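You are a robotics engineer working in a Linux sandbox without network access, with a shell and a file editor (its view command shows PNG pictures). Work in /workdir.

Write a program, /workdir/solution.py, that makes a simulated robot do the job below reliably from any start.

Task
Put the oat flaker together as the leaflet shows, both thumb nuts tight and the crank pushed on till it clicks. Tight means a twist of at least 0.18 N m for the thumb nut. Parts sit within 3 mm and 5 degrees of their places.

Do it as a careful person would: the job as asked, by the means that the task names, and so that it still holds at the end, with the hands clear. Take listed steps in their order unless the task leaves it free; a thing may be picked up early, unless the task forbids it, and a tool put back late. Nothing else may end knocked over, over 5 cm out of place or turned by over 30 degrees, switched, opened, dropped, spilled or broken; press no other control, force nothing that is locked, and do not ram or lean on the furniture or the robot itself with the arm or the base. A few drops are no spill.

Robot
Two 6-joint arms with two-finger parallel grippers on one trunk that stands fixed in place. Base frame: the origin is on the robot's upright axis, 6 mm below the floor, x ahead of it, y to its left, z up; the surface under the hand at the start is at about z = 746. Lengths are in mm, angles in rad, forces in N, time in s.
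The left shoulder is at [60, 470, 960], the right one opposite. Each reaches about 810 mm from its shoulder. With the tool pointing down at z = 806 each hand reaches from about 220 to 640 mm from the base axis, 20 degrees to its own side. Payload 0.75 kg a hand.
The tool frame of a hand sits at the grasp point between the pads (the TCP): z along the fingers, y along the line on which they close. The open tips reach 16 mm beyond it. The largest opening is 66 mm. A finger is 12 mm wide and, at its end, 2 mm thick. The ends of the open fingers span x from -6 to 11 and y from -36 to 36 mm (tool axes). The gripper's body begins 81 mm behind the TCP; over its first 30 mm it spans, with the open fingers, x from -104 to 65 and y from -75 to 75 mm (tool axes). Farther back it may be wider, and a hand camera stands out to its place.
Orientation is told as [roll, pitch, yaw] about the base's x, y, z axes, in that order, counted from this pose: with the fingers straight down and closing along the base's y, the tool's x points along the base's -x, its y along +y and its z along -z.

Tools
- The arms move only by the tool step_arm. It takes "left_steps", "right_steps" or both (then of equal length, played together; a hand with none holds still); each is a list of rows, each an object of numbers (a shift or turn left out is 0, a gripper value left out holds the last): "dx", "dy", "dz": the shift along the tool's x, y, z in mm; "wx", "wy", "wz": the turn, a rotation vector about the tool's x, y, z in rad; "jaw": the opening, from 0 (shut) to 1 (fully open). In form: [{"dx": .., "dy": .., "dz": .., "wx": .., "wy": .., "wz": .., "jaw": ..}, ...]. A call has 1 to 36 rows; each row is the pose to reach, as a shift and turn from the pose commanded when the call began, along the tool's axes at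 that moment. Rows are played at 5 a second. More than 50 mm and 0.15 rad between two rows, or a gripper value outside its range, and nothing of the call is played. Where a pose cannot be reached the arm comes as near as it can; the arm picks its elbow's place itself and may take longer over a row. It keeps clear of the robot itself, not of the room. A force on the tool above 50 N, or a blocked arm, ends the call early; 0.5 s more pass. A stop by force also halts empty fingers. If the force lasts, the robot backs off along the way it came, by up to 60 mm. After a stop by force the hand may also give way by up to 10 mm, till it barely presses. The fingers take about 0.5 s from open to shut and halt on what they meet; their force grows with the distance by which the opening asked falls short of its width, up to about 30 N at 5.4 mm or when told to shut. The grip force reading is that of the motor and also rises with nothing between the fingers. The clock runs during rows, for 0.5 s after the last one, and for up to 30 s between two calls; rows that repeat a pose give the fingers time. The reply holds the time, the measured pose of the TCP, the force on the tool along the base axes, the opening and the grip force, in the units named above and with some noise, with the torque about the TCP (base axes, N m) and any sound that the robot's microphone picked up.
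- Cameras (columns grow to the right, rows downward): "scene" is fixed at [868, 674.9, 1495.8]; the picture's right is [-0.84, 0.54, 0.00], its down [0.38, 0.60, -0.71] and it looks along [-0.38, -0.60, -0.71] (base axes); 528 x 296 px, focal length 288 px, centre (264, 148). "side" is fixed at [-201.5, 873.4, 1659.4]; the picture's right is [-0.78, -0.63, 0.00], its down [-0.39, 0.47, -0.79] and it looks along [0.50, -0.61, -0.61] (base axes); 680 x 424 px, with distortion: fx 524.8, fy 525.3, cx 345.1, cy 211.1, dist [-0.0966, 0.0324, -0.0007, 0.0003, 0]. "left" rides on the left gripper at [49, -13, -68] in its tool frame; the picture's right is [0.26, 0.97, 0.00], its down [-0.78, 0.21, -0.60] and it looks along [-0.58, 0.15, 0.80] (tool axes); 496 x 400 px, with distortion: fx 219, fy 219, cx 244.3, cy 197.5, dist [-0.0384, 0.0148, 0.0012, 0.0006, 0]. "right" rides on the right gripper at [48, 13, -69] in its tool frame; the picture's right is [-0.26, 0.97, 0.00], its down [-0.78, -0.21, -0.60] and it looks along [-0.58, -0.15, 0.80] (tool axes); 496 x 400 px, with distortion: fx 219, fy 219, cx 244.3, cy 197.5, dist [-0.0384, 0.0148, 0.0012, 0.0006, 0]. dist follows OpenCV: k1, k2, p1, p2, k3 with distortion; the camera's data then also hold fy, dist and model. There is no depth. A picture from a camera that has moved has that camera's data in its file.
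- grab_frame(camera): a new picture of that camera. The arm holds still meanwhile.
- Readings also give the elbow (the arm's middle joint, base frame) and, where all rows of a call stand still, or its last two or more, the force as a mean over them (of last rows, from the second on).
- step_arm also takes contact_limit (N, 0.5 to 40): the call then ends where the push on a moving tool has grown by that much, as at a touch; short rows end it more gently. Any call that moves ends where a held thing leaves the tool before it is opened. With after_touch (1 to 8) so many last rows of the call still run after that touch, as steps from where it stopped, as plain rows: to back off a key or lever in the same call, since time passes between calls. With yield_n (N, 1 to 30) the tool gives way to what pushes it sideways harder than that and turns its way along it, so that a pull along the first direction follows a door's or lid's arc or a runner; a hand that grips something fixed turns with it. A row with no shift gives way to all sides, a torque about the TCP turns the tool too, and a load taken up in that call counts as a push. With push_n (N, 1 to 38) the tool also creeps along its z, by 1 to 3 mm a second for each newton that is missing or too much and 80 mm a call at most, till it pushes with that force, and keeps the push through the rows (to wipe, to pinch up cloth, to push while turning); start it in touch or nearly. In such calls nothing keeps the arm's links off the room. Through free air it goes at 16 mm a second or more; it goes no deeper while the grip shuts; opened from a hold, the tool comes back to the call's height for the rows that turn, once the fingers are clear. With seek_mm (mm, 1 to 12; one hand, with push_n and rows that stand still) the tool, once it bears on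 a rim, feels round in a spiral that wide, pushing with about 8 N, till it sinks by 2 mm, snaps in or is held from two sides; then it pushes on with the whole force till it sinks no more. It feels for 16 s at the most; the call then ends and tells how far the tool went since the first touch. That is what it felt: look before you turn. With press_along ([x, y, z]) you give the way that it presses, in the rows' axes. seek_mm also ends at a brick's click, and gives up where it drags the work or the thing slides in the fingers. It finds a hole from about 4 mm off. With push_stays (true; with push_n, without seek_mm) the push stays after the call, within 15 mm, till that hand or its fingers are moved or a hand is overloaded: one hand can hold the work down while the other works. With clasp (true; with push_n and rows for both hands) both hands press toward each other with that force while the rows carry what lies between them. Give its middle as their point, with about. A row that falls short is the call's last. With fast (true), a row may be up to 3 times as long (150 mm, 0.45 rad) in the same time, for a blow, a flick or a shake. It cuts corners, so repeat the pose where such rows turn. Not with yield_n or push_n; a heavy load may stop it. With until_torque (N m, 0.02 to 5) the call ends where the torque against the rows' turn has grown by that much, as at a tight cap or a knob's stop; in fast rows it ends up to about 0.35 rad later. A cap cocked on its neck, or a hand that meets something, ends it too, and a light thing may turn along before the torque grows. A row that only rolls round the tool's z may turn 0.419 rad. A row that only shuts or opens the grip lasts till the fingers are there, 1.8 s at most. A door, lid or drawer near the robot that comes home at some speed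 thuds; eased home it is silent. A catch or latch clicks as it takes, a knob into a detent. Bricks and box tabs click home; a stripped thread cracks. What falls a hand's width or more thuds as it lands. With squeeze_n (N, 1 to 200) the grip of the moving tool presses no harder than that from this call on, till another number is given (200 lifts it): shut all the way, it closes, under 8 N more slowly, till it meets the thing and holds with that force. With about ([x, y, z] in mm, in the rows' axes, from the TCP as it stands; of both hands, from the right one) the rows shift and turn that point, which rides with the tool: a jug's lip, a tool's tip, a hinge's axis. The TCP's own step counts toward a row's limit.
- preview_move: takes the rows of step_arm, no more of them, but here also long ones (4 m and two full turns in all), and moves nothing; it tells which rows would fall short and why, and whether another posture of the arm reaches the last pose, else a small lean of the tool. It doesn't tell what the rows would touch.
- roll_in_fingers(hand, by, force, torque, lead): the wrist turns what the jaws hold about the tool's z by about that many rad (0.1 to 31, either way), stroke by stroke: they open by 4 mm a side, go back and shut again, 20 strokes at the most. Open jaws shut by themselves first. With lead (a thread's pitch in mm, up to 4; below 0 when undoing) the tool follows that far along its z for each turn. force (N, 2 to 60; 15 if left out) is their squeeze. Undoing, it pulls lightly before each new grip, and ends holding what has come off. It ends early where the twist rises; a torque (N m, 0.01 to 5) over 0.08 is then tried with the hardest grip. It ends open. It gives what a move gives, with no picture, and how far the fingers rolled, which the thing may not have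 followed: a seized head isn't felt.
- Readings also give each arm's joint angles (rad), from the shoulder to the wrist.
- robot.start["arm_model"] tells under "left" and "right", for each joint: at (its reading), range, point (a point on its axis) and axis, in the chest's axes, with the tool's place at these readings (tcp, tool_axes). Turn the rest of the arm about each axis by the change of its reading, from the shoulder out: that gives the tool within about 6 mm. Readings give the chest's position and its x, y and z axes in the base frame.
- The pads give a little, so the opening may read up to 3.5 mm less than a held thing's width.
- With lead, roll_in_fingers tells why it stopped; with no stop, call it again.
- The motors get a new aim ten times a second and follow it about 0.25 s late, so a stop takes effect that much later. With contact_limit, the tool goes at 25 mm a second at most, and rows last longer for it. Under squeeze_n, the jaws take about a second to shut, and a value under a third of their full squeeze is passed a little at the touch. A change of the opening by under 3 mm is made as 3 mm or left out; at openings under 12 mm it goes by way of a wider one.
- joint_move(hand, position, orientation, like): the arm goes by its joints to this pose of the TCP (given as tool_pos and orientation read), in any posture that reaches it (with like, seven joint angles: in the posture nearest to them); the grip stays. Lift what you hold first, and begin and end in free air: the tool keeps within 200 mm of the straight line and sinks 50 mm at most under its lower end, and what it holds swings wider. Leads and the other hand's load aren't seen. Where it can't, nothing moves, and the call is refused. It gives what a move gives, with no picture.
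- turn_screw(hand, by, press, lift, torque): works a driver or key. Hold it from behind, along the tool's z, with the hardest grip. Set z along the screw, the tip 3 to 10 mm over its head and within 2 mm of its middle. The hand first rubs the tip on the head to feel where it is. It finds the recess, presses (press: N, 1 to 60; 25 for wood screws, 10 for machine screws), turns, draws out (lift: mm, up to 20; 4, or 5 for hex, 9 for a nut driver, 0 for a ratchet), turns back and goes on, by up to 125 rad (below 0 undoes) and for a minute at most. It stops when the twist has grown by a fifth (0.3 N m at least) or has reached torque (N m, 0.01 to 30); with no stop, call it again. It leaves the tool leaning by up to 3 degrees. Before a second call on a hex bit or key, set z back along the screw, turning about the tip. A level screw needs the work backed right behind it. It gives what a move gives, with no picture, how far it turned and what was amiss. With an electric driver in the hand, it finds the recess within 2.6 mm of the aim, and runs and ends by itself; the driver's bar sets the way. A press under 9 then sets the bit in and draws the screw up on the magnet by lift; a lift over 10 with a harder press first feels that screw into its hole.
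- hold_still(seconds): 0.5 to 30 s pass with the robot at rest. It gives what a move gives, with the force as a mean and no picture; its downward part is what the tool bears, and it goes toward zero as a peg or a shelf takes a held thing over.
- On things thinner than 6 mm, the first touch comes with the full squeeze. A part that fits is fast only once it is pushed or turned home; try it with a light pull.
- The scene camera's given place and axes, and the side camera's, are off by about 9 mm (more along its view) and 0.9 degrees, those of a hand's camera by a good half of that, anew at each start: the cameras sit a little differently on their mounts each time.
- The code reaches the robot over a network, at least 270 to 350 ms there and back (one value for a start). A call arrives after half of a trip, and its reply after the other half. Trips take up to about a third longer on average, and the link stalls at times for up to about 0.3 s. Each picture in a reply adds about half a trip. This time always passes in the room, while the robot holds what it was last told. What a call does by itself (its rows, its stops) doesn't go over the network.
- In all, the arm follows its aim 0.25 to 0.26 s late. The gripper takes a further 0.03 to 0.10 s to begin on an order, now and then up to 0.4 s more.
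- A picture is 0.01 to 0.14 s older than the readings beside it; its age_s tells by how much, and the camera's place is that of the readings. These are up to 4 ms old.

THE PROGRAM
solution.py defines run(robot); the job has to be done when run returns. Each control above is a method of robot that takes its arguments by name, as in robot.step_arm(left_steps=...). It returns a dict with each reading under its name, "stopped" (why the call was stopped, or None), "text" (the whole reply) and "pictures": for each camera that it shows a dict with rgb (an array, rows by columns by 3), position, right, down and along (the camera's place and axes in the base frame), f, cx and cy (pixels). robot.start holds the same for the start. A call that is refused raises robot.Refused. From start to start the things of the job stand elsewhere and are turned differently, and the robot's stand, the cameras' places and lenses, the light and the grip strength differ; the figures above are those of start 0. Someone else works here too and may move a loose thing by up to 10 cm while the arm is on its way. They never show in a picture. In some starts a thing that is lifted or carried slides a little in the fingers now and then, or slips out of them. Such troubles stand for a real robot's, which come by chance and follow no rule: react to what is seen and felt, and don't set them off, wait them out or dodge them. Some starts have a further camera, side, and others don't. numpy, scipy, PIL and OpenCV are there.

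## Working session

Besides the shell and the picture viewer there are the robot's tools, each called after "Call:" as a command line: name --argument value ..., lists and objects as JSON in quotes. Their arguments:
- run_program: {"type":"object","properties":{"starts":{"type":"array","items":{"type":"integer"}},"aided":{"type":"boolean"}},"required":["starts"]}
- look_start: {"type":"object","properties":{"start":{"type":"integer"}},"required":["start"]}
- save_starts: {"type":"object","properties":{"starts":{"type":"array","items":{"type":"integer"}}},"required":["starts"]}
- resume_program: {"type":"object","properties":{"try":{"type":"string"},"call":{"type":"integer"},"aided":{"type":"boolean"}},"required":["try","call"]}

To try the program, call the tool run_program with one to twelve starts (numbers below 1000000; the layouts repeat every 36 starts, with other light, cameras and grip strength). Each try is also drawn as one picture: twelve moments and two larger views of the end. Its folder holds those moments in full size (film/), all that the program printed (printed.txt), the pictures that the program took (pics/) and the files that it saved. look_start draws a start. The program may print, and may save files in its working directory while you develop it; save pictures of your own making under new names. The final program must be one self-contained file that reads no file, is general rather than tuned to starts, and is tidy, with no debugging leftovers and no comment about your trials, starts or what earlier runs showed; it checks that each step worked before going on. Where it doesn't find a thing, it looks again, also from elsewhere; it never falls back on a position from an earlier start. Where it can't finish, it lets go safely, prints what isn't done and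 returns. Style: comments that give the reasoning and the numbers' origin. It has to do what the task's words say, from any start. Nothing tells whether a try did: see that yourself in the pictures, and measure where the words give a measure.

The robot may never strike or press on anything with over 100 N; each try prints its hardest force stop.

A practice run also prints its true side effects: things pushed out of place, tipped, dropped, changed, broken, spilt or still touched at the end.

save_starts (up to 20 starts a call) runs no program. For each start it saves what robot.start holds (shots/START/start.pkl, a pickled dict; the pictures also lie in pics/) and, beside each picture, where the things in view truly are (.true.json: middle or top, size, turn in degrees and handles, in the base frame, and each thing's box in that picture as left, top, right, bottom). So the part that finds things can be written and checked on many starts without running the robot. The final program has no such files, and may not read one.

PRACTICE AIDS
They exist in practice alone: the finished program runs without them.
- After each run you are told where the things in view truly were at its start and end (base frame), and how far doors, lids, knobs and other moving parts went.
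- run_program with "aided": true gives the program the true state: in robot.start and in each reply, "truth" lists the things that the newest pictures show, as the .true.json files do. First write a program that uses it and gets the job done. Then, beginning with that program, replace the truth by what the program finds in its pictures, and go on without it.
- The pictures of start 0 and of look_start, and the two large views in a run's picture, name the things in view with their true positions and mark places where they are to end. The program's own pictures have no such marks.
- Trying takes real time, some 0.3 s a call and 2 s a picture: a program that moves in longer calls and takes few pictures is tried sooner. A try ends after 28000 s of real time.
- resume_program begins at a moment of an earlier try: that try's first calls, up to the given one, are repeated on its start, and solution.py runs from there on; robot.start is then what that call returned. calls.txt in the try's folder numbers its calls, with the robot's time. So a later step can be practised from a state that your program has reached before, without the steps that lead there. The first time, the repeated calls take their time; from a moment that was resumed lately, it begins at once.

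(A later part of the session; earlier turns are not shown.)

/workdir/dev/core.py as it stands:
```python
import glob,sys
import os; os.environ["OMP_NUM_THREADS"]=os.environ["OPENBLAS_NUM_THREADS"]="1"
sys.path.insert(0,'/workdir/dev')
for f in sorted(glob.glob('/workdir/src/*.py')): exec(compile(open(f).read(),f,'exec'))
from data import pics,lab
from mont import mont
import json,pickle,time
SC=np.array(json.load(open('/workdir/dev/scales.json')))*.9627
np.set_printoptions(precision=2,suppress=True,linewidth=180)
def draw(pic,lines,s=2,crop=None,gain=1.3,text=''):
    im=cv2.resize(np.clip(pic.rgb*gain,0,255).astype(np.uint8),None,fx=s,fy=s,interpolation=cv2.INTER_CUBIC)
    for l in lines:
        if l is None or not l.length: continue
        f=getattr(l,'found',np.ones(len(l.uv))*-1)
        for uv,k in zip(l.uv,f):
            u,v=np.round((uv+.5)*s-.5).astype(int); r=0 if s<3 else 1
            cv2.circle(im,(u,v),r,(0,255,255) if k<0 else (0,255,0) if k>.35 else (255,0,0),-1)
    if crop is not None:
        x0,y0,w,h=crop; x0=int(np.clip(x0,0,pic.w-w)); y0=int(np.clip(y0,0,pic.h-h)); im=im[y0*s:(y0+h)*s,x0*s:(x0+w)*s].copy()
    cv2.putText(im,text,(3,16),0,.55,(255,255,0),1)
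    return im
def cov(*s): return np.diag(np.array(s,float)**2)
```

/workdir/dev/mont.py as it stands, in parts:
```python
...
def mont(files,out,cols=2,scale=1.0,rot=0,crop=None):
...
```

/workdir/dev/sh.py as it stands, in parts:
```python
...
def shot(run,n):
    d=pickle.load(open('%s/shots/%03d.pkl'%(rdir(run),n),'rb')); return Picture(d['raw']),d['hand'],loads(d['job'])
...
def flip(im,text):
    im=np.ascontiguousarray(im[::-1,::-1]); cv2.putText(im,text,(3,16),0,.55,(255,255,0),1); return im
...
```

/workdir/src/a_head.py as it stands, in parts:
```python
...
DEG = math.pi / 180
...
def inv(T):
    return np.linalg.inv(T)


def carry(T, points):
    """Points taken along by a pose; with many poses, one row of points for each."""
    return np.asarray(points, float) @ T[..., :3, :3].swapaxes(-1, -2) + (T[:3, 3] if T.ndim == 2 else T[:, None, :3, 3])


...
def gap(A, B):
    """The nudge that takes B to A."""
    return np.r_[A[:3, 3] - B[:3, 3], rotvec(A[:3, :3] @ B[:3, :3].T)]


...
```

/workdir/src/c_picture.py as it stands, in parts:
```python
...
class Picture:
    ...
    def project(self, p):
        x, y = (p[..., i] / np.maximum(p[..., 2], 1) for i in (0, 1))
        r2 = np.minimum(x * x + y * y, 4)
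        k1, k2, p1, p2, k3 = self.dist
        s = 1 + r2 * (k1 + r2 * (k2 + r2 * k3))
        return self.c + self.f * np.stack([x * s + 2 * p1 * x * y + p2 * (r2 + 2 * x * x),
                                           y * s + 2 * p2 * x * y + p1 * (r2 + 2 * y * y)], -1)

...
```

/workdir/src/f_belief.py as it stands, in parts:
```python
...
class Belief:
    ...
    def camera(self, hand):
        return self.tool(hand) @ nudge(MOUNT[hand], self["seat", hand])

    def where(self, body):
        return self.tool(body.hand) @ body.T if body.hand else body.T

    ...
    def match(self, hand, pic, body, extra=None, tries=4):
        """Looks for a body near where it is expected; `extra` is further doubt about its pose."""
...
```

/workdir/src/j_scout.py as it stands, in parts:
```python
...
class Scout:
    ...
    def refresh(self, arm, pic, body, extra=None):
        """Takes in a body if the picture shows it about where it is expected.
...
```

```bash
cd /workdir; sed -n '/CHECKPOINT prepared/,$p' runs/012_start7/log.txt | grep -v "match\|PIC\|BODY" | cut -c1-135 | head -130
```

```text
  49  123.8 CHECKPOINT prepared cpu 35
  49  123.8 CHECKPOINT attempt cup cpu 35
  49  123.8 TAKE cup left cost 1.1 tilt 38 w 53.8 spot None
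  50  137.7   move left v42 to [396.3 391.5 851.1] err [ 1.6  2.4 -0.9] [0.1 0.  0.2] w 66.0 F [0.8, -0.2, 3.4]
  52  141.2   move left v6 to [402.5 383.3 820.1] err [-1.2  0.5  0.5] [ 0.1 -0.2  0.1] w 66.0 F [-5.5, 1.1, 2.7]
  54  144.2   move left v6 to [408.1 378.4 798.2] err [-0.5  0.3 -0.2] [-0.   0.2 -0.1] w 66.0 F [-5.0, 1.6, 4.4]
  55  145.9   grip left 0.0 -> 53.6
  56  148.4   move left v7 to [408.2 377.4 837.2] err [-1.4 -0.6 -1.2] [-0.   0.1 -0.1] w 53.6 F [0.0, 0.5, -6.7]
  57  148.4   load [-21.71  -0.21  46.21] doubt [0.43 0.41 0.52 1.29 0.57 1.74]
  59  163.0   move left v28 to [472.7  17.1 827.5] err [-1.9  0.2 -0.7] [0.1 0.2 0. ] w 53.6 F [0.2, 1.6, 2.9]
  60  167.5   move right v42 to [ 494.7 -106.5  890.5] err [-0.4 -0.1  0.8] [ 0.  -0.4  0.2] w 66.0 F [0.3, 0.7, 2.6]
  61  169.1   move left v6 to [473.5  15.3 823.3] err [-1.1 -1.6  0. ] [-0.1  0.1 -0.1] w 53.6 F [-8.7, 12.8, 2.4]
  62  170.4   move left v6 to [474.5  15.7 823.3] err [-0.1 -1.2  0.1] [-0.2  0.1 -0.1] w 53.6 F [4.7, -7.0, -1.8]
  64  170.4   load [-21.34  -0.48  46.34] doubt [0.37 0.31 0.47 1.31 0.43 1.78]
  65  173.1   move left v6 to [473.3  18.  816.5] err [-2.2  1.3 -1.4] [0.5 0.1 0.1] w 53.6 F [-8.2, 12.1, 3.6]
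  66  174.4   move left v6 to [474.   17.  815.8] err [-1.5  0.3 -2.2] [0.1 0.3 0. ] w 53.6 F [-9.0, 11.7, 1.5]
  67  175.8   move left v6 to [476.3  15.6 817.8] err [ 0.9 -1.  -0.2] [-0.  -0.3 -0.4] w 53.6 F [1.6, -3.2, -3.3]
  68  177.1   move left v6 to [474.4  17.  816.5] err [-1.   0.3 -1.5] [-0.1  0.4  0.4] w 53.6 F [-0.4, -1.7, -6.5]
  69  178.4   move left v6 to [475.5  16.5 820.4] err [ 0.1 -0.2  2.5] [-0.1 -0.1 -0.1] w 53.6 F [2.0, -3.9, -4.7]
  70  180.9   move left v2 to [476.8  16.4 812.4] err [ 1.4 -0.3  1.9] [-0.1 -0.5  0. ] w 53.6 F [-2.5, 3.5, 3.2]
  70  180.9 ENTRY cup 0 depth 2.9
  71  185.5   move right v42 to [ 339.4 -376.3 1070.4] err [-0.6 -0.3  0.4] [-0.1  0.  -0.2] w 66.0 F [3.5, 0.7, 0.9]
  72  186.8   move left v4 to [475.5  16.4 810.4] err [ 0.1 -0.3  0.8] [-0.2 -0.   0.1] w 53.6 F [-6.9, 9.4, 2.8]
  72  186.8 SEAT cup height -2.1
  72  186.8 SEAT cup height -2.1
  72  186.8 SEAT cup height -2.1
  73  187.9   move left v2 to [475.9  16.2 810.6] err [ 0.5 -0.5  1.1] [0.1 0.  0. ] w 53.6 F [-8.5, 13.6, 2.0]
  73  187.9 SEAT cup height -1.9
  74  189.7   grip left 66.0 -> 65.6
  75  192.9   move left v6 to [459.3  15.5 861.4] err [ 0.1  0.6 -1.8] [ 0.2  0.  -0.1] w 65.6 F [8.6, -13.7, -4.0]
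  76  192.9 VERIFY cup True [-0.28 -0.56 -1.95] [-0.91 -0.63 -0.18]
  76  192.9 CHECKPOINT attempt left side cpu 38
  76  192.9 TAKE side left cost 0.6 tilt 22 w 17.6 spot None
  77  201.4   move left v42 to [506.7 336.1 884.9] err [0.  0.9 0.3] [-0.  -0.   0.3] w 31.6 F [1.1, -0.7, 3.4]
  79  204.8   move left v6 to [511.8 336.  855.2] err [0.4 0.6 0.1] [ 0.2 -0.   0.2] w 31.6 F [-9.2, 2.6, 0.5]
  81  207.8   move left v6 to [515.6 336.3 832.8] err [-0.2  0.4 -0.2] [ 0.1  0.3 -0. ] w 31.6 F [0.4, -0.8, 3.8]
  82  209.5   grip left 0.0 -> 17.4
  83  211.9   move left v7 to [514.6 336.3 870.1] err [-1.1  0.1 -2.7] [ 0.1  0.4 -0.2] w 17.4 F [-0.8, -0.7, -7.2]
  84  211.9   load [28.45 -0.34 80.14] doubt [0.27 0.18 0.47 0.1  0.12 0.12]
  85  216.9   move left v28 to [478.6  71.  999.9] err [-1.2 -0.2 -2.2] [ 0.1  0.3 -0.2] w 17.4 F [14.0, -17.8, 2.7]
  86  221.2   move right v42 to [457.1 -53.8 972. ] err [-0.5 -1.4 -4.1] [-0.3  0.2  0. ] w 66.0 F [-7.9, -6.4, -0.1]
  87  222.7   move left v6 to [478.8  70.6 995.8] err [-1.  -0.7 -1.4] [ 0.1  0.3 -0.4] w 17.4 F [11.6, -12.9, 2.9]
  88  224.1   move left v6 to [479.4  69.8 996.8] err [-0.4 -1.4 -0.4] [-0.2  0.  -0.4] w 17.4 F [13.8, -16.5, 2.0]
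  90  224.1   load [28.06 -0.28 80.19] doubt [0.26 0.17 0.46 0.1  0.11 0.11]
  91  226.8   move left v6 to [479.3  70.  994.4] err [-0.5 -1.1  1.8] [-0.1 -0.1 -0.2] w 17.4 F [12.4, -15.3, 2.2]
  92  228.1   move left v6 to [479.2  70.6 992.2] err [-0.6 -0.5 -0.4] [ 0.  -0.1 -0.2] w 17.4 F [4.9, -7.3, -1.4]
  93  229.4   move left v6 to [479.5  71.4 990.8] err [-0.3  0.3 -1.8] [ 0.1  0.1 -0.1] w 17.4 F [-11.2, 13.0, -3.8]
  94  230.6   move left v6 to [479.8  71.2 991.5] err [-0.1  0.1 -1.1] [ 0.   0.1 -0.1] w 17.4 F [-11.6, 12.3, -5.3]
  95  233.2   move left v2 to [479.8  71.7 980. ] err [-0.1  0.6 -2.1] [0.2 0.1 0. ] w 17.4 F [14.0, -15.4, 2.3]
  95  233.2 ENTRY left side 0 depth 10.1
  96  237.5   move right v42 to [ 340.1 -375.3 1070.3] err [0.1 0.7 0.3] [-0.  -0.   0.1] w 66.0 F [7.9, 2.9, 3.4]
  98  246.7   move left v4 to [481.1  71.5 844.6] err [1.2 0.3 2.9] [ 0.1 -0.  -0. ] w 17.4 F [-0.5, 1.5, 5.0]
  98  246.7 SEAT left side height -0.1
  98  246.7 SEAT left side height -0.1
  98  246.7 SEAT left side height -0.1
  99  248.3   move left v2 to [481.1  71.6 844. ] err [1.2 0.5 2.4] [ 0.  -0.1  0.2] w 17.4 F [-0.1, 0.7, 4.9]
  99  248.3 SEAT left side height -0.6
 100  250.9   grip left 33.4 -> 33.4
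 101  254.2   move left v6 to [472.2  69.9 899.1] err [ 1.  -0.6  0.3] [-0.1  0.  -0.1] w 33.4 F [0.1, -0.5, -5.5]
 102  254.2 VERIFY left side True [-0.17  0.12 -0.28] [0.08 0.73 0.51]
 102  254.2 CHECKPOINT attempt right side cpu 40
 102  254.2 TAKE side left cost 3.5 tilt 1 w 17.6 spot [341. 108. 748.]
 103  259.5   move left v42 to [518.6 397.2 887.4] err [0.8 1.  1. ] [-0.1 -0.  -0.3] w 47.4 F [2.0, -1.1, 3.2]
 105  262.8   move left v6 to [518.4 396.3 854.4] err [0.6 1.3 0.7] [ 0.3 -0.3 -0. ] w 47.4 F [1.3, 0.9, 3.5]
 106  264.1   move left v6 to [518.1 396.3 852.8] err [ 0.4  1.4 -0.9] [ 0.3 -0.1 -0. ] w 47.4 F [-4.3, 0.9, 2.1]
 107  265.4   move left v6 to [517.6 395.3 852.5] err [-0.1  0.4 -1.1] [0.  0.1 0.1] w 47.4 F [2.8, -0.3, -2.3]
 109  268.4   move left v6 to [518.1 395.2 832.4] err [0.  0.3 0.6] [ 0.2  0.1 -0.1] w 47.4 F [1.2, 1.0, 3.9]
 110  270.1   grip left 0.0 -> 17.4
 111  272.6   move left v7 to [519.1 395.2 871.7] err [ 1.1  0.1 -0.1] [ 0.1 -0.1  0.2] w 17.4 F [1.7, -0.4, -7.1]
 112  272.6   load [ 3.59 -0.57 85.41] doubt [0.29 0.19 0.47 0.11 0.13 0.11]
 113  277.8   move left v28 to [342.6 110.6 868.3] err [-0.7  1.  -0.3] [0.2 0.1 0.1] w 17.4 F [1.5, 0.1, 2.1]
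 114  277.8   load [ 3.76 -0.57 85.35] doubt [0.29 0.17 0.47 0.11 0.13 0.11]
 115  281.0   move left v6 to [343.3 109.6 838.3] err [-0.1  0.  -0.2] [0.  0.1 0.2] w 17.4 F [1.3, -1.0, 2.0]
 116  282.9   move left v3 to [342.9 110.7 830.1] err [-0.5  1.  -1.5] [0.3 0.2 0.1] w 17.4 F [-1.2, 2.8, 0.7]
 117  285.0   grip left 33.4 -> 33.4
 118  288.3   move left v6 to [343.3 109.2 885.8] err [ 0.7 -0.9  0.7] [ 0.   0.1 -0.5] w 33.4 F [1.0, -0.3, -5.5]
 119  288.3 CHECKPOINT attempt right side cpu 41
 119  288.3 TAKE side right cost 0.5 tilt 30 w 17.6 spot None
 120  292.4   move left v42 to [ 340.2  374.4 1069.8] err [ 0.2 -1.6 -0.2] [0.2 0.6 0. ] w 33.4 F [7.8, -4.0, 2.2]
 121  299.9   move right v42 to [316.9 100.2 876.6] err [-2.7  1.7  0.9] [ 0.2 -0.1  0.3] w 36.0 F [1.7, 3.8, 3.3]
 123  303.3   move right v6 to [327.2 102.1 844.4] err [-0.5 -0.3  1. ] [-0.1 -0.1  0.1] w 36.0 F [-4.3, -13.1, 2.8]
 125  306.3   move right v6 to [332.8 104.7 820.7] err [ 0.3 -0.7 -1.5] [-0.1  0.1  0.1] w 36.0 F [-5.3, -13.9, 2.9]
 126  307.6   move right v6 to [334.  105.2 823.1] err [ 1.5 -0.1  0.9] [ 0.1 -0.1 -0.3] w 36.0 F [-4.6, -10.7, -0.2]
 127  309.0   move right v6 to [332.4 104.2 819.5] err [-0.1 -1.1 -2.7] [-0.1  0.1  0.1] w 36.0 F [5.7, 15.7, -3.6]
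 128  310.3   move right v6 to [332.3 104.3 819.8] err [-0.2 -1.1 -2.4] [-0.2  0.2  0.2] w 36.0 F [-1.2, -3.6, -4.5]
 129  311.6   move right v6 to [332.9 105.4 822.7] err [0.4 0.1 0.5] [-0.   0.1  0.1] w 36.0 F [1.3, 2.8, -4.4]
 130  313.3   grip right 0.0 -> 17.6
 131  315.7   move right v7 to [333.  105.7 862.8] err [-0.1  0.1 -1.1] [-0.   0.1 -0.1] w 17.6 F [-0.6, 0.1, -6.6]
 132  315.7   load [-33.92   0.36  77.24] doubt [0.39 0.21 0.46 0.11 0.22 0.12]
 133  320.8   move right v28 to [ 483.6  -40.1 1001.4] err [ 2.7 -1.9  0.5] [ 0.  -0.2 -0.4] w 17.6 F [13.8, 16.9, 2.4]
 134  325.1   move left v42 to [453.   79.3 981.2] err [ 0.3 -0.2  0.9] [ 0.  -0.4 -0.1] w 66.0 F [-5.6, 6.1, -0.5]
 135  326.8   move right v6 to [481.1 -38.  996.7] err [0.2 0.1 0.8] [ 0.2  0.1 -0. ] w 17.6 F [13.3, 16.3, 1.7]
 137  326.8   load [-34.28   0.38  76.99] doubt [0.35 0.18 0.43 0.11 0.16 0.12]
 138  329.6   move right v6 to [480.8 -38.7 990.6] err [ 0.  -0.3 -0.8] [ 0.2  0.2 -0.2] w 17.6 F [14.0, 16.9, 2.3]
 139  332.3   move right v2 to [481.3 -38.8 982.2] err [ 0.4 -0.5  1.3] [ 0.2  0.  -0.1] w 17.6 F [11.9, 14.4, 0.3]
 139  332.3 ENTRY right side 0 depth 6.7
 140  336.6   move left v42 to [ 339.3  376.8 1070.4] err [-0.7  0.8  0.4] [-0.   0.   0.2] w 66.0 F [6.1, -2.9, 2.4]
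 142  346.0   move right v4 to [482.6 -38.5 847.5] err [ 1.7 -0.1  6.6] [ 0.  -0.4  0.3] w 17.6 F [-0.9, -1.5, 9.4]
 142  346.0 SEAT right side height 3.7
 143  348.1   move right v2 to [483.1 -37.8 848.5] err [2.2 0.8 7.6] [ 0.1 -0.8 -0.5] w 17.6 F [1.5, 4.9, 9.8]
 143  348.1 SEAT right side height 4.7
 144  350.2   move right v2 to [483.  -38.7 847.6] err [ 2.1 -0.5  6.7] [ 0.1 -0.4  0.5] w 17.6 F [-8.8, -12.6, 5.8]
 144  350.2 SEAT right side height 3.8
 145  352.2   move right v2 to [483.1 -38.1 847.7] err [2.2 0.3 6.8] [-0.  -0.7 -0.3] w 17.6 F [2.4, 4.3, 10.4]
 145  352.2 SEAT right side height 3.9
 146  353.9   grip right 33.6 -> 33.6
 147  357.3   move right v6 to [466.9 -36.8 896.5] err [-0.4  1.3  1.1] [ 0.3  0.1 -0. ] w 33.6 F [5.4, 6.6, -4.3]
 148  357.3 VERIFY right side True [1.41 1.49 3.83] [ 1.37 -0.58 -0.66]
 148  357.3 CHECKPOINT attempt left block cpu 42
 148  357.3 TAKE block left cost 0.5 tilt 16 w 17.5 spot None
 149  366.4   move right v42 to [ 339.7 -375.9 1070.1] err [-0.3  0.1  0.1] [0.1 0.2 0.1] w 33.6 F [7.1, 3.1, 3.6]
 150  373.4   move left v42 to [518.3 266.8 820.7] err [0.5 0.1 0. ] [ 0.1  0.1 -0. ] w 24.2 F [1.4, -0.4, 2.8]
 152  376.7   move left v6 to [521.3 267.9 788.7] err [-0.9  1.   0. ] [0.1 0.3 0. ] w 24.2 F [-8.6, 3.6, 3.1]
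 154  379.7   move left v6 to [528.1 265.4 769.5] err [ 2.9 -1.7  2.6] [-0.1 -0.8  0.1] w 24.2 F [-3.5, 2.2, 3.2]
 155  381.2   move left v6 to [524.  268.  765.6] err [-1.2  1.  -1.3] [ 0.3  0.2 -0.1] w 24.2 F [1.0, -2.1, 2.3]
 156  382.5   move left v6 to [525.  267.3 765.9] err [-0.3  0.2 -1. ] [ 0.1 -0.1 -0.1] w 24.2 F [-0.3, 0.4, -1.0]
 157  384.2   grip left 0.0 -> 17.2
 158  386.8   move left v7 to [525.3 266.  808.6] err [ 0.  -1.6  2.5] [-0.2 -0.3 -0.4] w 17.2 F [-0.7, -0.9, -6.6]
 159  386.8   load [ 0.99 -0.17 20.69] doubt [0.27 0.17 0.37 0.34 0.39 0.21]
 160  392.0   move left v28 to [473.6  69.6 935.7] err [-2.2 -0.8 -0.7] [ 0.1  0.1 -0.2] w 17.2 F [1.3, -1.6, 3.3]
 161  396.6   move right v42 to [493.8 -53.6 977.2] err [-0.9  1.4 -0. ] [-0.1  0.   0.1] w 66.0 F [-9.7, -6.2, -0.1]
 162  398.3   move left v6 to [476.6  71.7 930.6] err [ 0.8  1.3 -0.8] [ 0.1 -0.1 -0. ] w 17.2 F [0.8, -2.0, 3.4]
 164  398.3   load [ 1.29 -0.22 20.5 ] doubt [0.23 0.15 0.33 0.29 0.28 0.18]
 165  400.9   move left v6 to [476.8  71.1 926.2] err [ 1.1  0.6 -0.4] [-0.  -0.2  0.2] w 17.2 F [0.4, -1.7, 3.9]
 166  402.2   move left v6 to [476.4  69.8 925. ] err [ 0.8 -0.7 -1.6] [-0.1  0.1  0. ] w 17.2 F [-1.9, 2.6, 0.6]
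 167  403.5   move left v6 to [476.   70.2 928.9] err [ 0.3 -0.3  2.2] [-0.4 -0.1 -0.1] w 17.2 F [12.4, -15.3, -0.1]
 168  404.8   move left v6 to [476.4  71.5 926.7] err [0.8 1.  0.1] [ 0.2 -0.1  0. ] w 17.2 F [-9.6, 12.2, -2.6]
 169  406.1   move left v6 to [476.7  71.2 926.8] err [1.1 0.7 0.2] [ 0.2 -0.1  0. ] w 17.2 F [-10.4, 13.3, -1.7]
 170  408.8   move left v2 to [477.   70.4 919.4] err [ 1.3 -0.   3.3] [-0.  -0.1  0.2] w 17.2 F [1.0, -0.9, 4.3]
 170  408.8 ENTRY left block 0 depth 4.7
```

View /workdir/runs/012_start7/film.png

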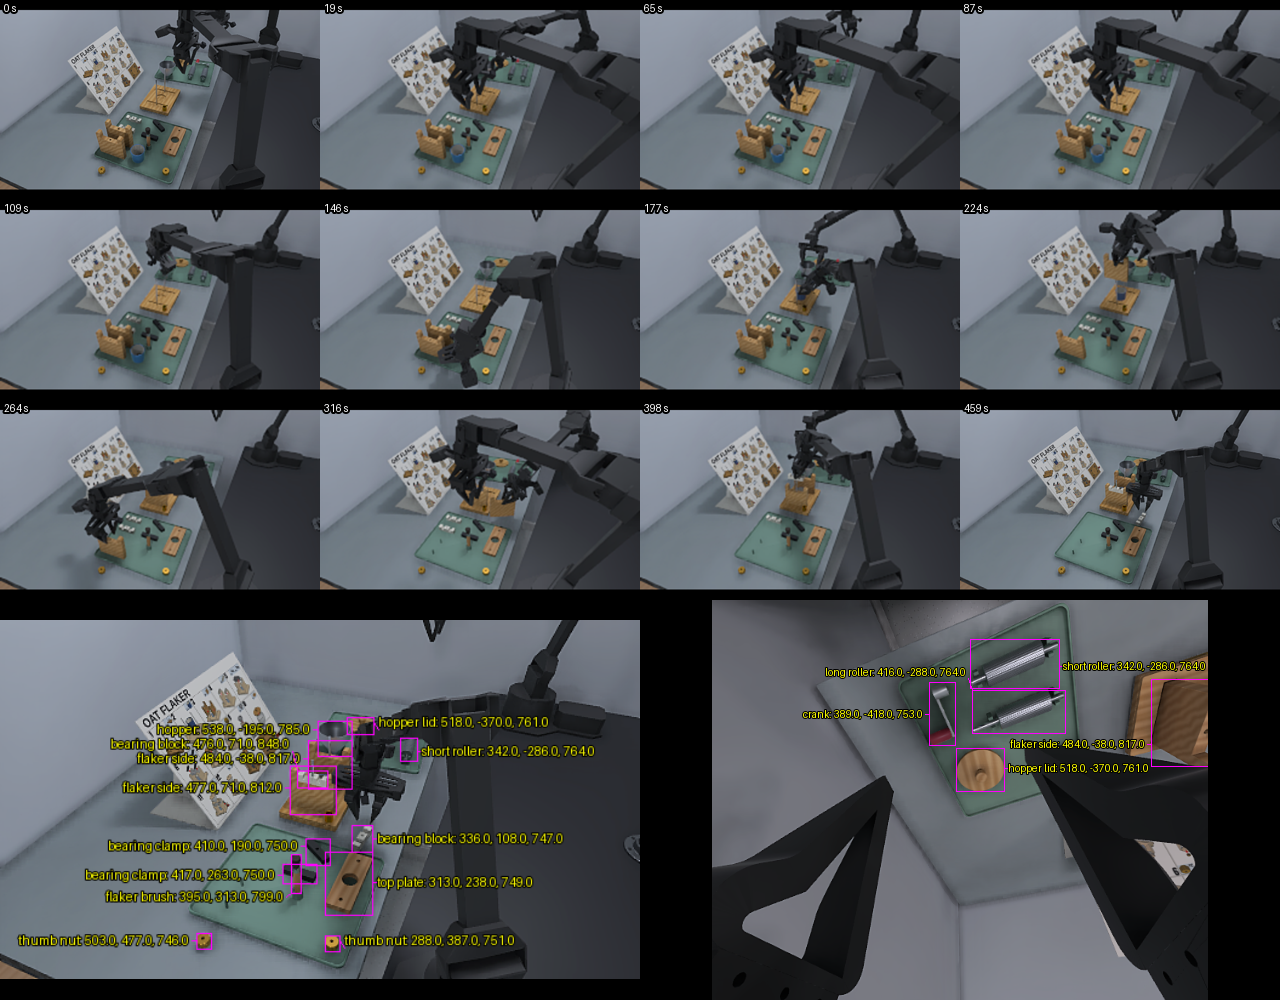

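```bash
cd /workdir && grep -n "PIC\|VERIFY\|ENTRY" runs/012_start7/log.txt | tail -32 | awk '{printf "%s %s %s %s; ", $2,$4,$5,$6}'; sed -n '/ENTRY left block/,$p' runs/012_start7/log.txt | grep "SEAT\|VERIFY\|TAKE\|BODY side\|BODY block\|BODY base\|BODY cup\| size"; python dev/sh.py 012_start7 24,25,26,35,36,37 1 3
```

```text
84 PIC 31 left; 89 PIC 32 left; 90 PIC 33 right; 95 ENTRY left side; 102 PIC 34 left; 102 VERIFY left side; 104 PIC 35 left; 108 PIC 36 left; 112 PIC 37 left; 114 PIC 38 left; 119 PIC 39 left; 122 PIC 40 right; 124 PIC 41 right; 132 PIC 42 right; 136 PIC 43 right; 137 PIC 44 left; 139 ENTRY right side; 148 PIC 45 right; 148 VERIFY right side; 151 PIC 46 left; 153 PIC 47 left; 159 PIC 48 left; 163 PIC 49 left; 164 PIC 50 right; 170 ENTRY left block; 176 PIC 51 left; 176 VERIFY left block; 178 PIC 52 left; 181 PIC 53 left; 185 PIC 54 left; 187 PIC 55 left; 192 PIC 56 left;  172  417.7 SEAT left block height -0.2
 172  417.7 SEAT left block height -0.2
 172  417.7 SEAT left block height -0.2
 173  419.4 SEAT left block height -1.0
 176  425.5 VERIFY left block True [0.14 0.02 2.31] [-1.    0.5   0.02]
 176  425.5 TAKE block left cost 3.9 tilt 1 w 17.5 spot [341. 108. 748.]
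 192  458.4 size 0.97
 192  458.4 BODY base [486.7  16.9 825.2] yaw 4 tilt 0.2 
 192  458.4 BODY side [490.8 -37.8 820.1] yaw 3 tilt 1.2 fitted
 192  458.4 BODY side [483.6  71.3 814.7] yaw 4 tilt 0.3 fitted
 192  458.4 BODY cup [486.2  16.7 785.2] yaw -87 tilt 1.2 fitted
 192  458.4 BODY block [483.6  71.3 854. ] yaw 4 tilt 1.1 fitted
 192  458.4 BODY block [343.  106.9 751.1] yaw -94 tilt 2.6 
```

View /workdir/dev/m.png

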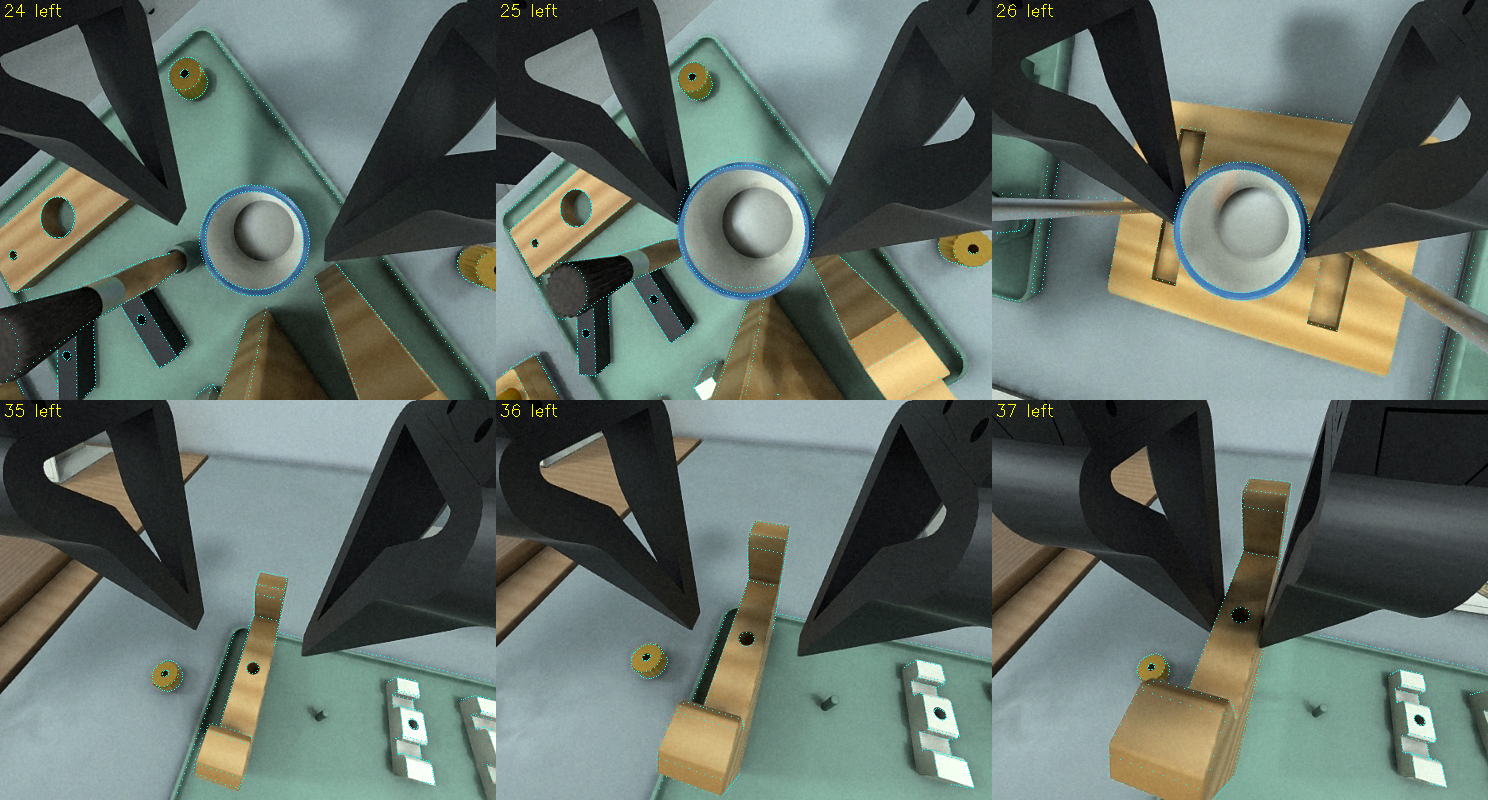

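```bash
cd /workdir && python dev/sh.py 012_start7 44,45,50,51 1.5 2; grep -A7 "PIC 45\|PIC 44" runs/012_start7/log.txt | grep "PIC\|match"
```

```text
 137  326.8 PIC 44 left
 137  326.8   match side* share 0.80 len 432 seen 0.77 sur 1.6 [-0.14 -0.92  1.91] [-0.16  0.1   0.01]
 148  357.3 PIC 45 right
 148  357.3   match base share 0.55 len 869 seen 0.41 sur 1.0 [ 0.53 -0.47  0.1 ] [-0.08 -0.15  0.17]
 148  357.3   match side share 0.59 len 412 seen 0.52 sur 1.7 [ 0.08  0.18 -0.52] [-0.09 -0.22 -0.02]
 148  357.3   match side share 0.57 len 500 seen 0.74 sur 2.9 [ 1.27 -0.22  5.53] [ 1.31 -0.58 -0.76]
```

View /workdir/dev/m.png

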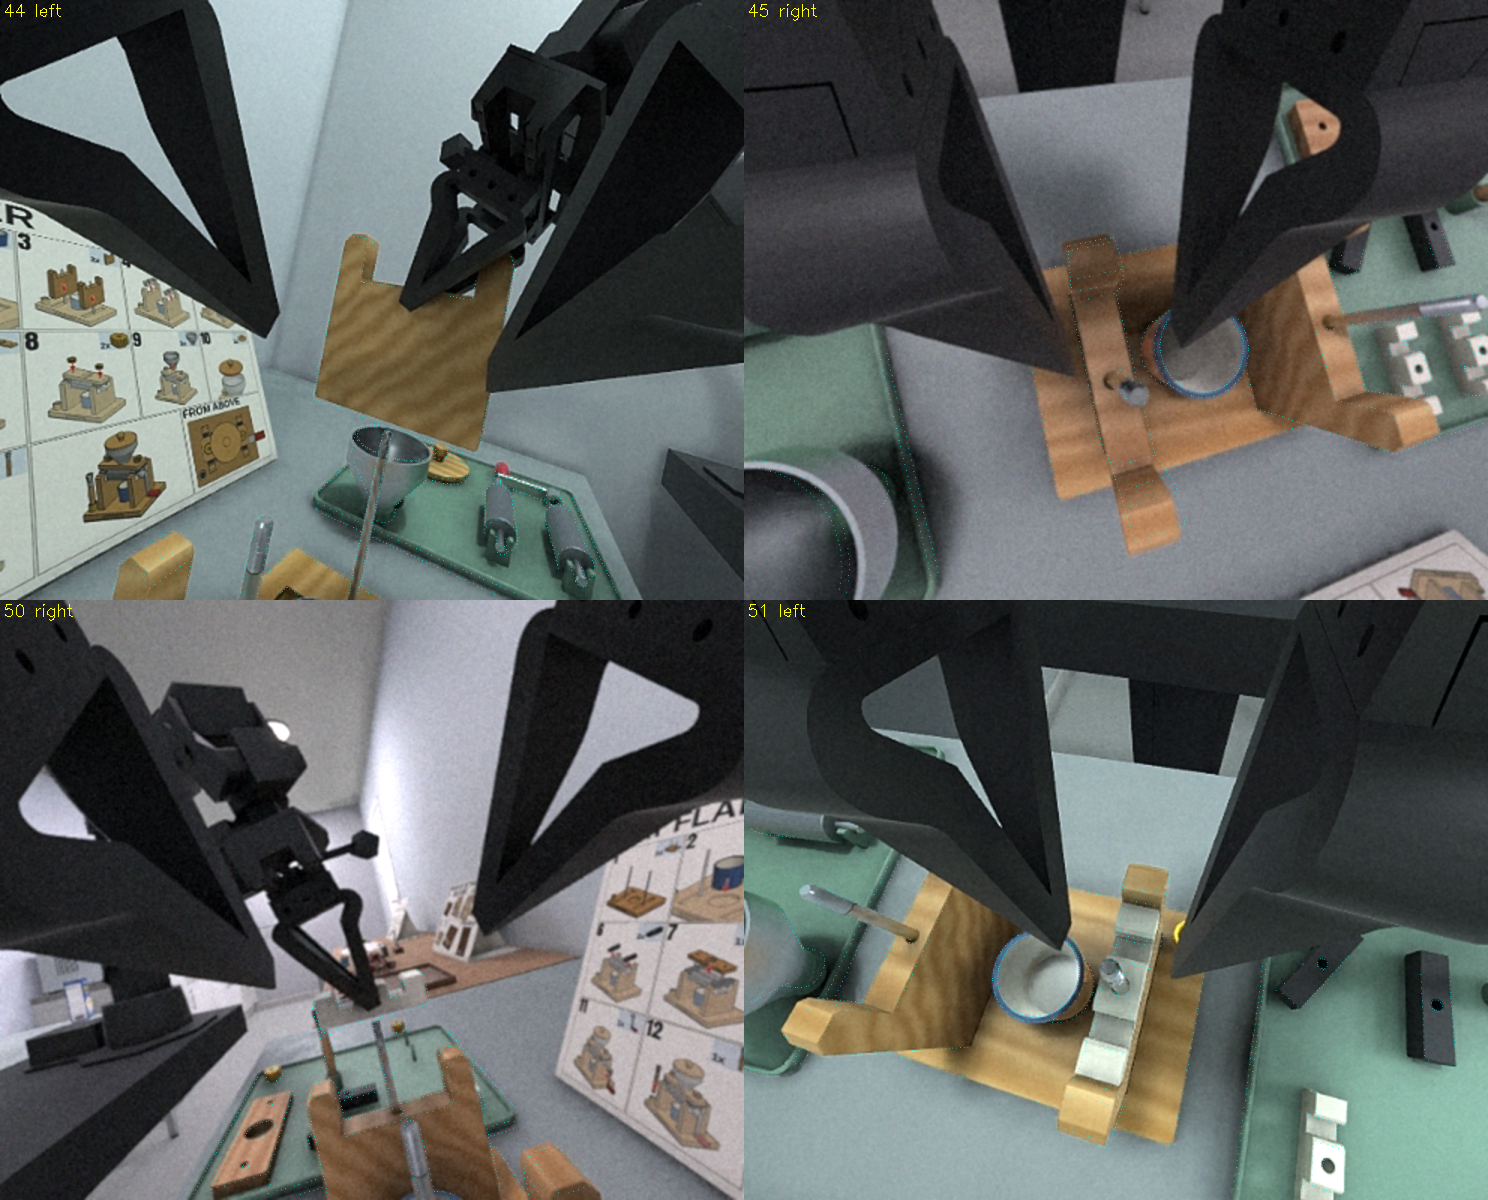

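```bash
cd /workdir && sed -n '/TAKE block left cost 3.9/,$p' runs/012_start7/log.txt | grep "PIC\|block\|base" | grep -v BODY; cat > dev/one.py <<'EOF'
"""one.py RUN n:kind,... [scale]: the match of a body in a picture, enlarged"""
from sh import *
run=sys.argv[1]; s=int(sys.argv[3]) if len(sys.argv)>3 else 3; W=int(sys.argv[4]) if len(sys.argv)>4 else 165; ims=[]
for a in sys.argv[2].split(','):
    n,kind=a.split(':'); pic,hand,job=shot(run,int(n)); B=job.belief; arm=job.arms[hand]
    for b in job.scout.flaker:
        if b.kind in('base','side','plate') and b.kind!=kind: job.scout.refresh(arm,pic,b)
    body=min([b for b in B.bodies if b.kind.startswith(kind)],key=lambda b:np.linalg.norm((B.where(b)-arm.tool)[:3,3])-200*bool(b.hand))
    m=B.match(hand,pic,body); l=getattr(m,'line',None); c=pic.project(carry(inv(B.camera(hand))@B.where(body),body.shape.middle))
    crop=(c[0]-W/2,c[1]-W/2,W,W); d=gap(B.camera(hand)@m.T,B.where(body))
    print(a,'share %.2f round %.2f seen %.2f sur %.1f'%(m.share,m.all_round,m.seen,m.surprise),d[:3],d[3:]/DEG)
    if os.environ.get('BOTH'): ims.append(flip(draw(pic,[],s,crop,1),a))
    ims.append(flip(draw(pic,[l],s,crop,1),a))
mont(ims,'/workdir/dev/m.png',int(os.environ.get('COLS',3)))
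EOF
cd dev; python one.py 012_start7 52:block,53:block,54:block,55:block,56:block,51:block
```

```text
 176  425.5 TAKE block left cost 3.9 tilt 1 w 17.5 spot [341. 108. 748.]
 178  429.8 PIC 52 left
 178  429.8   match block share 0.70 len 377 seen 0.73 sur 4.1 [-0.2  -1.17  0.57] [ 0.01 -0.13 -0.23]
 181  434.7 PIC 53 left
 181  434.7   match block share 0.67 len 477 seen 0.74 sur 1.3 [0.57 0.32 0.35] [-0.07 -0.18  0.07]
 185  441.8 PIC 54 left
 185  441.8   match block* share 0.63 len 722 seen 0.90 sur 0.7 [-0.08  0.13 -0.78] [ 0.12  0.89 -0.23]
 187  448.0 PIC 55 left
 187  448.0   match block* share 0.63 len 725 seen 0.90 sur 0.5 [0.05 0.01 0.04] [ 0.43 -0.29  0.13]
 192  458.4 PIC 56 left
 192  458.4   match block share 0.66 len 507 seen 1.00 sur 4.3 [ 2.48 -1.33 -4.34] [ 0.37 -2.52 -4.05]
 192  458.4 CHECKPOINT attempt right block cpu 45
<run_path>.NoWay: no grip takes a block to its place
52:block share 0.71 round 0.72 seen 0.73 sur 1.5 [-0.27  0.29  0.8 ] [ 0.04  0.04 -0.15]
53:block share 0.67 round 0.69 seen 0.79 sur 0.7 [ 0.3  -0.02  0.15] [-0.09  0.04  0.01]
54:block share 0.63 round 0.64 seen 0.90 sur 0.7 [-0.08  0.13 -0.78] [ 0.12  0.89 -0.23]
55:block share 0.63 round 0.64 seen 0.90 sur 0.5 [0.05 0.01 0.04] [ 0.43 -0.29  0.13]
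56:block share 0.67 round 0.67 seen 1.00 sur 4.3 [ 2.35 -1.56 -4.22] [ 0.42 -2.57 -4.06]
51:block share 0.65 round 0.56 seen 0.72 sur 1.8 [-0.38 -1.22  2.81] [-1.21  0.54 -0.19]
```

View /workdir/dev/m.png

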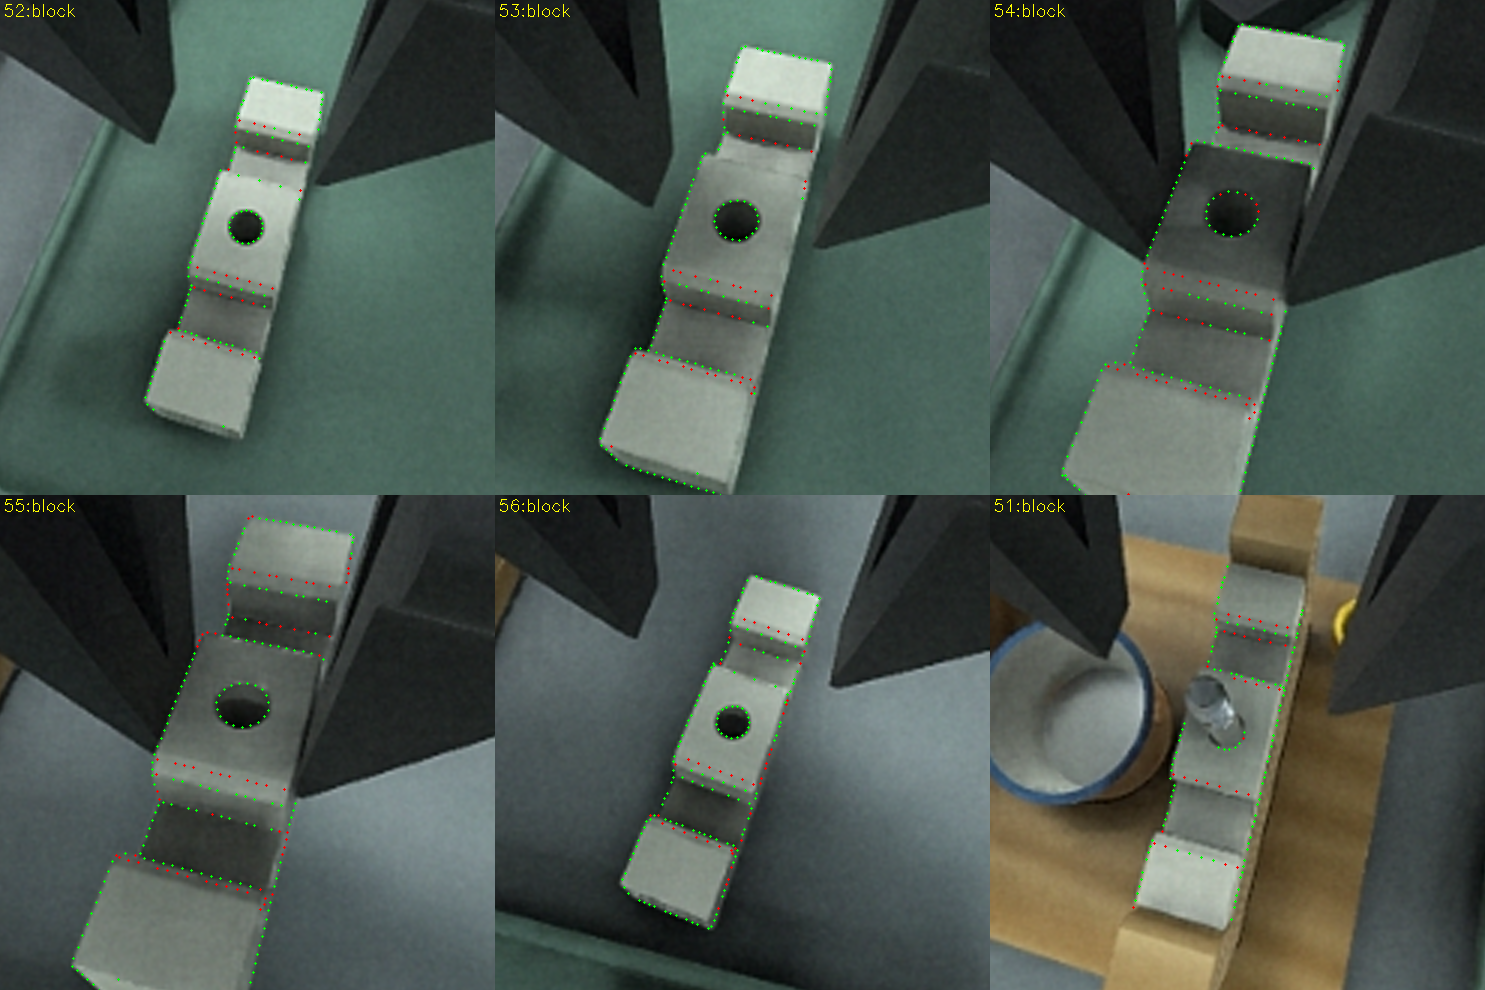

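```bash
cd /workdir && ls runs/012_start7/film | tr '\n' ' '; RAW=1 python dev/sh.py 012_start7 48,50,52,39,41,49 1 3
```

```text
00_0s.png 01_19s.png 02_65s.png 03_87s.png 04_109s.png 05_146s.png 06_177s.png 07_224s.png 08_264s.png 09_316s.png 10_398s.png 11_459s.png 
```

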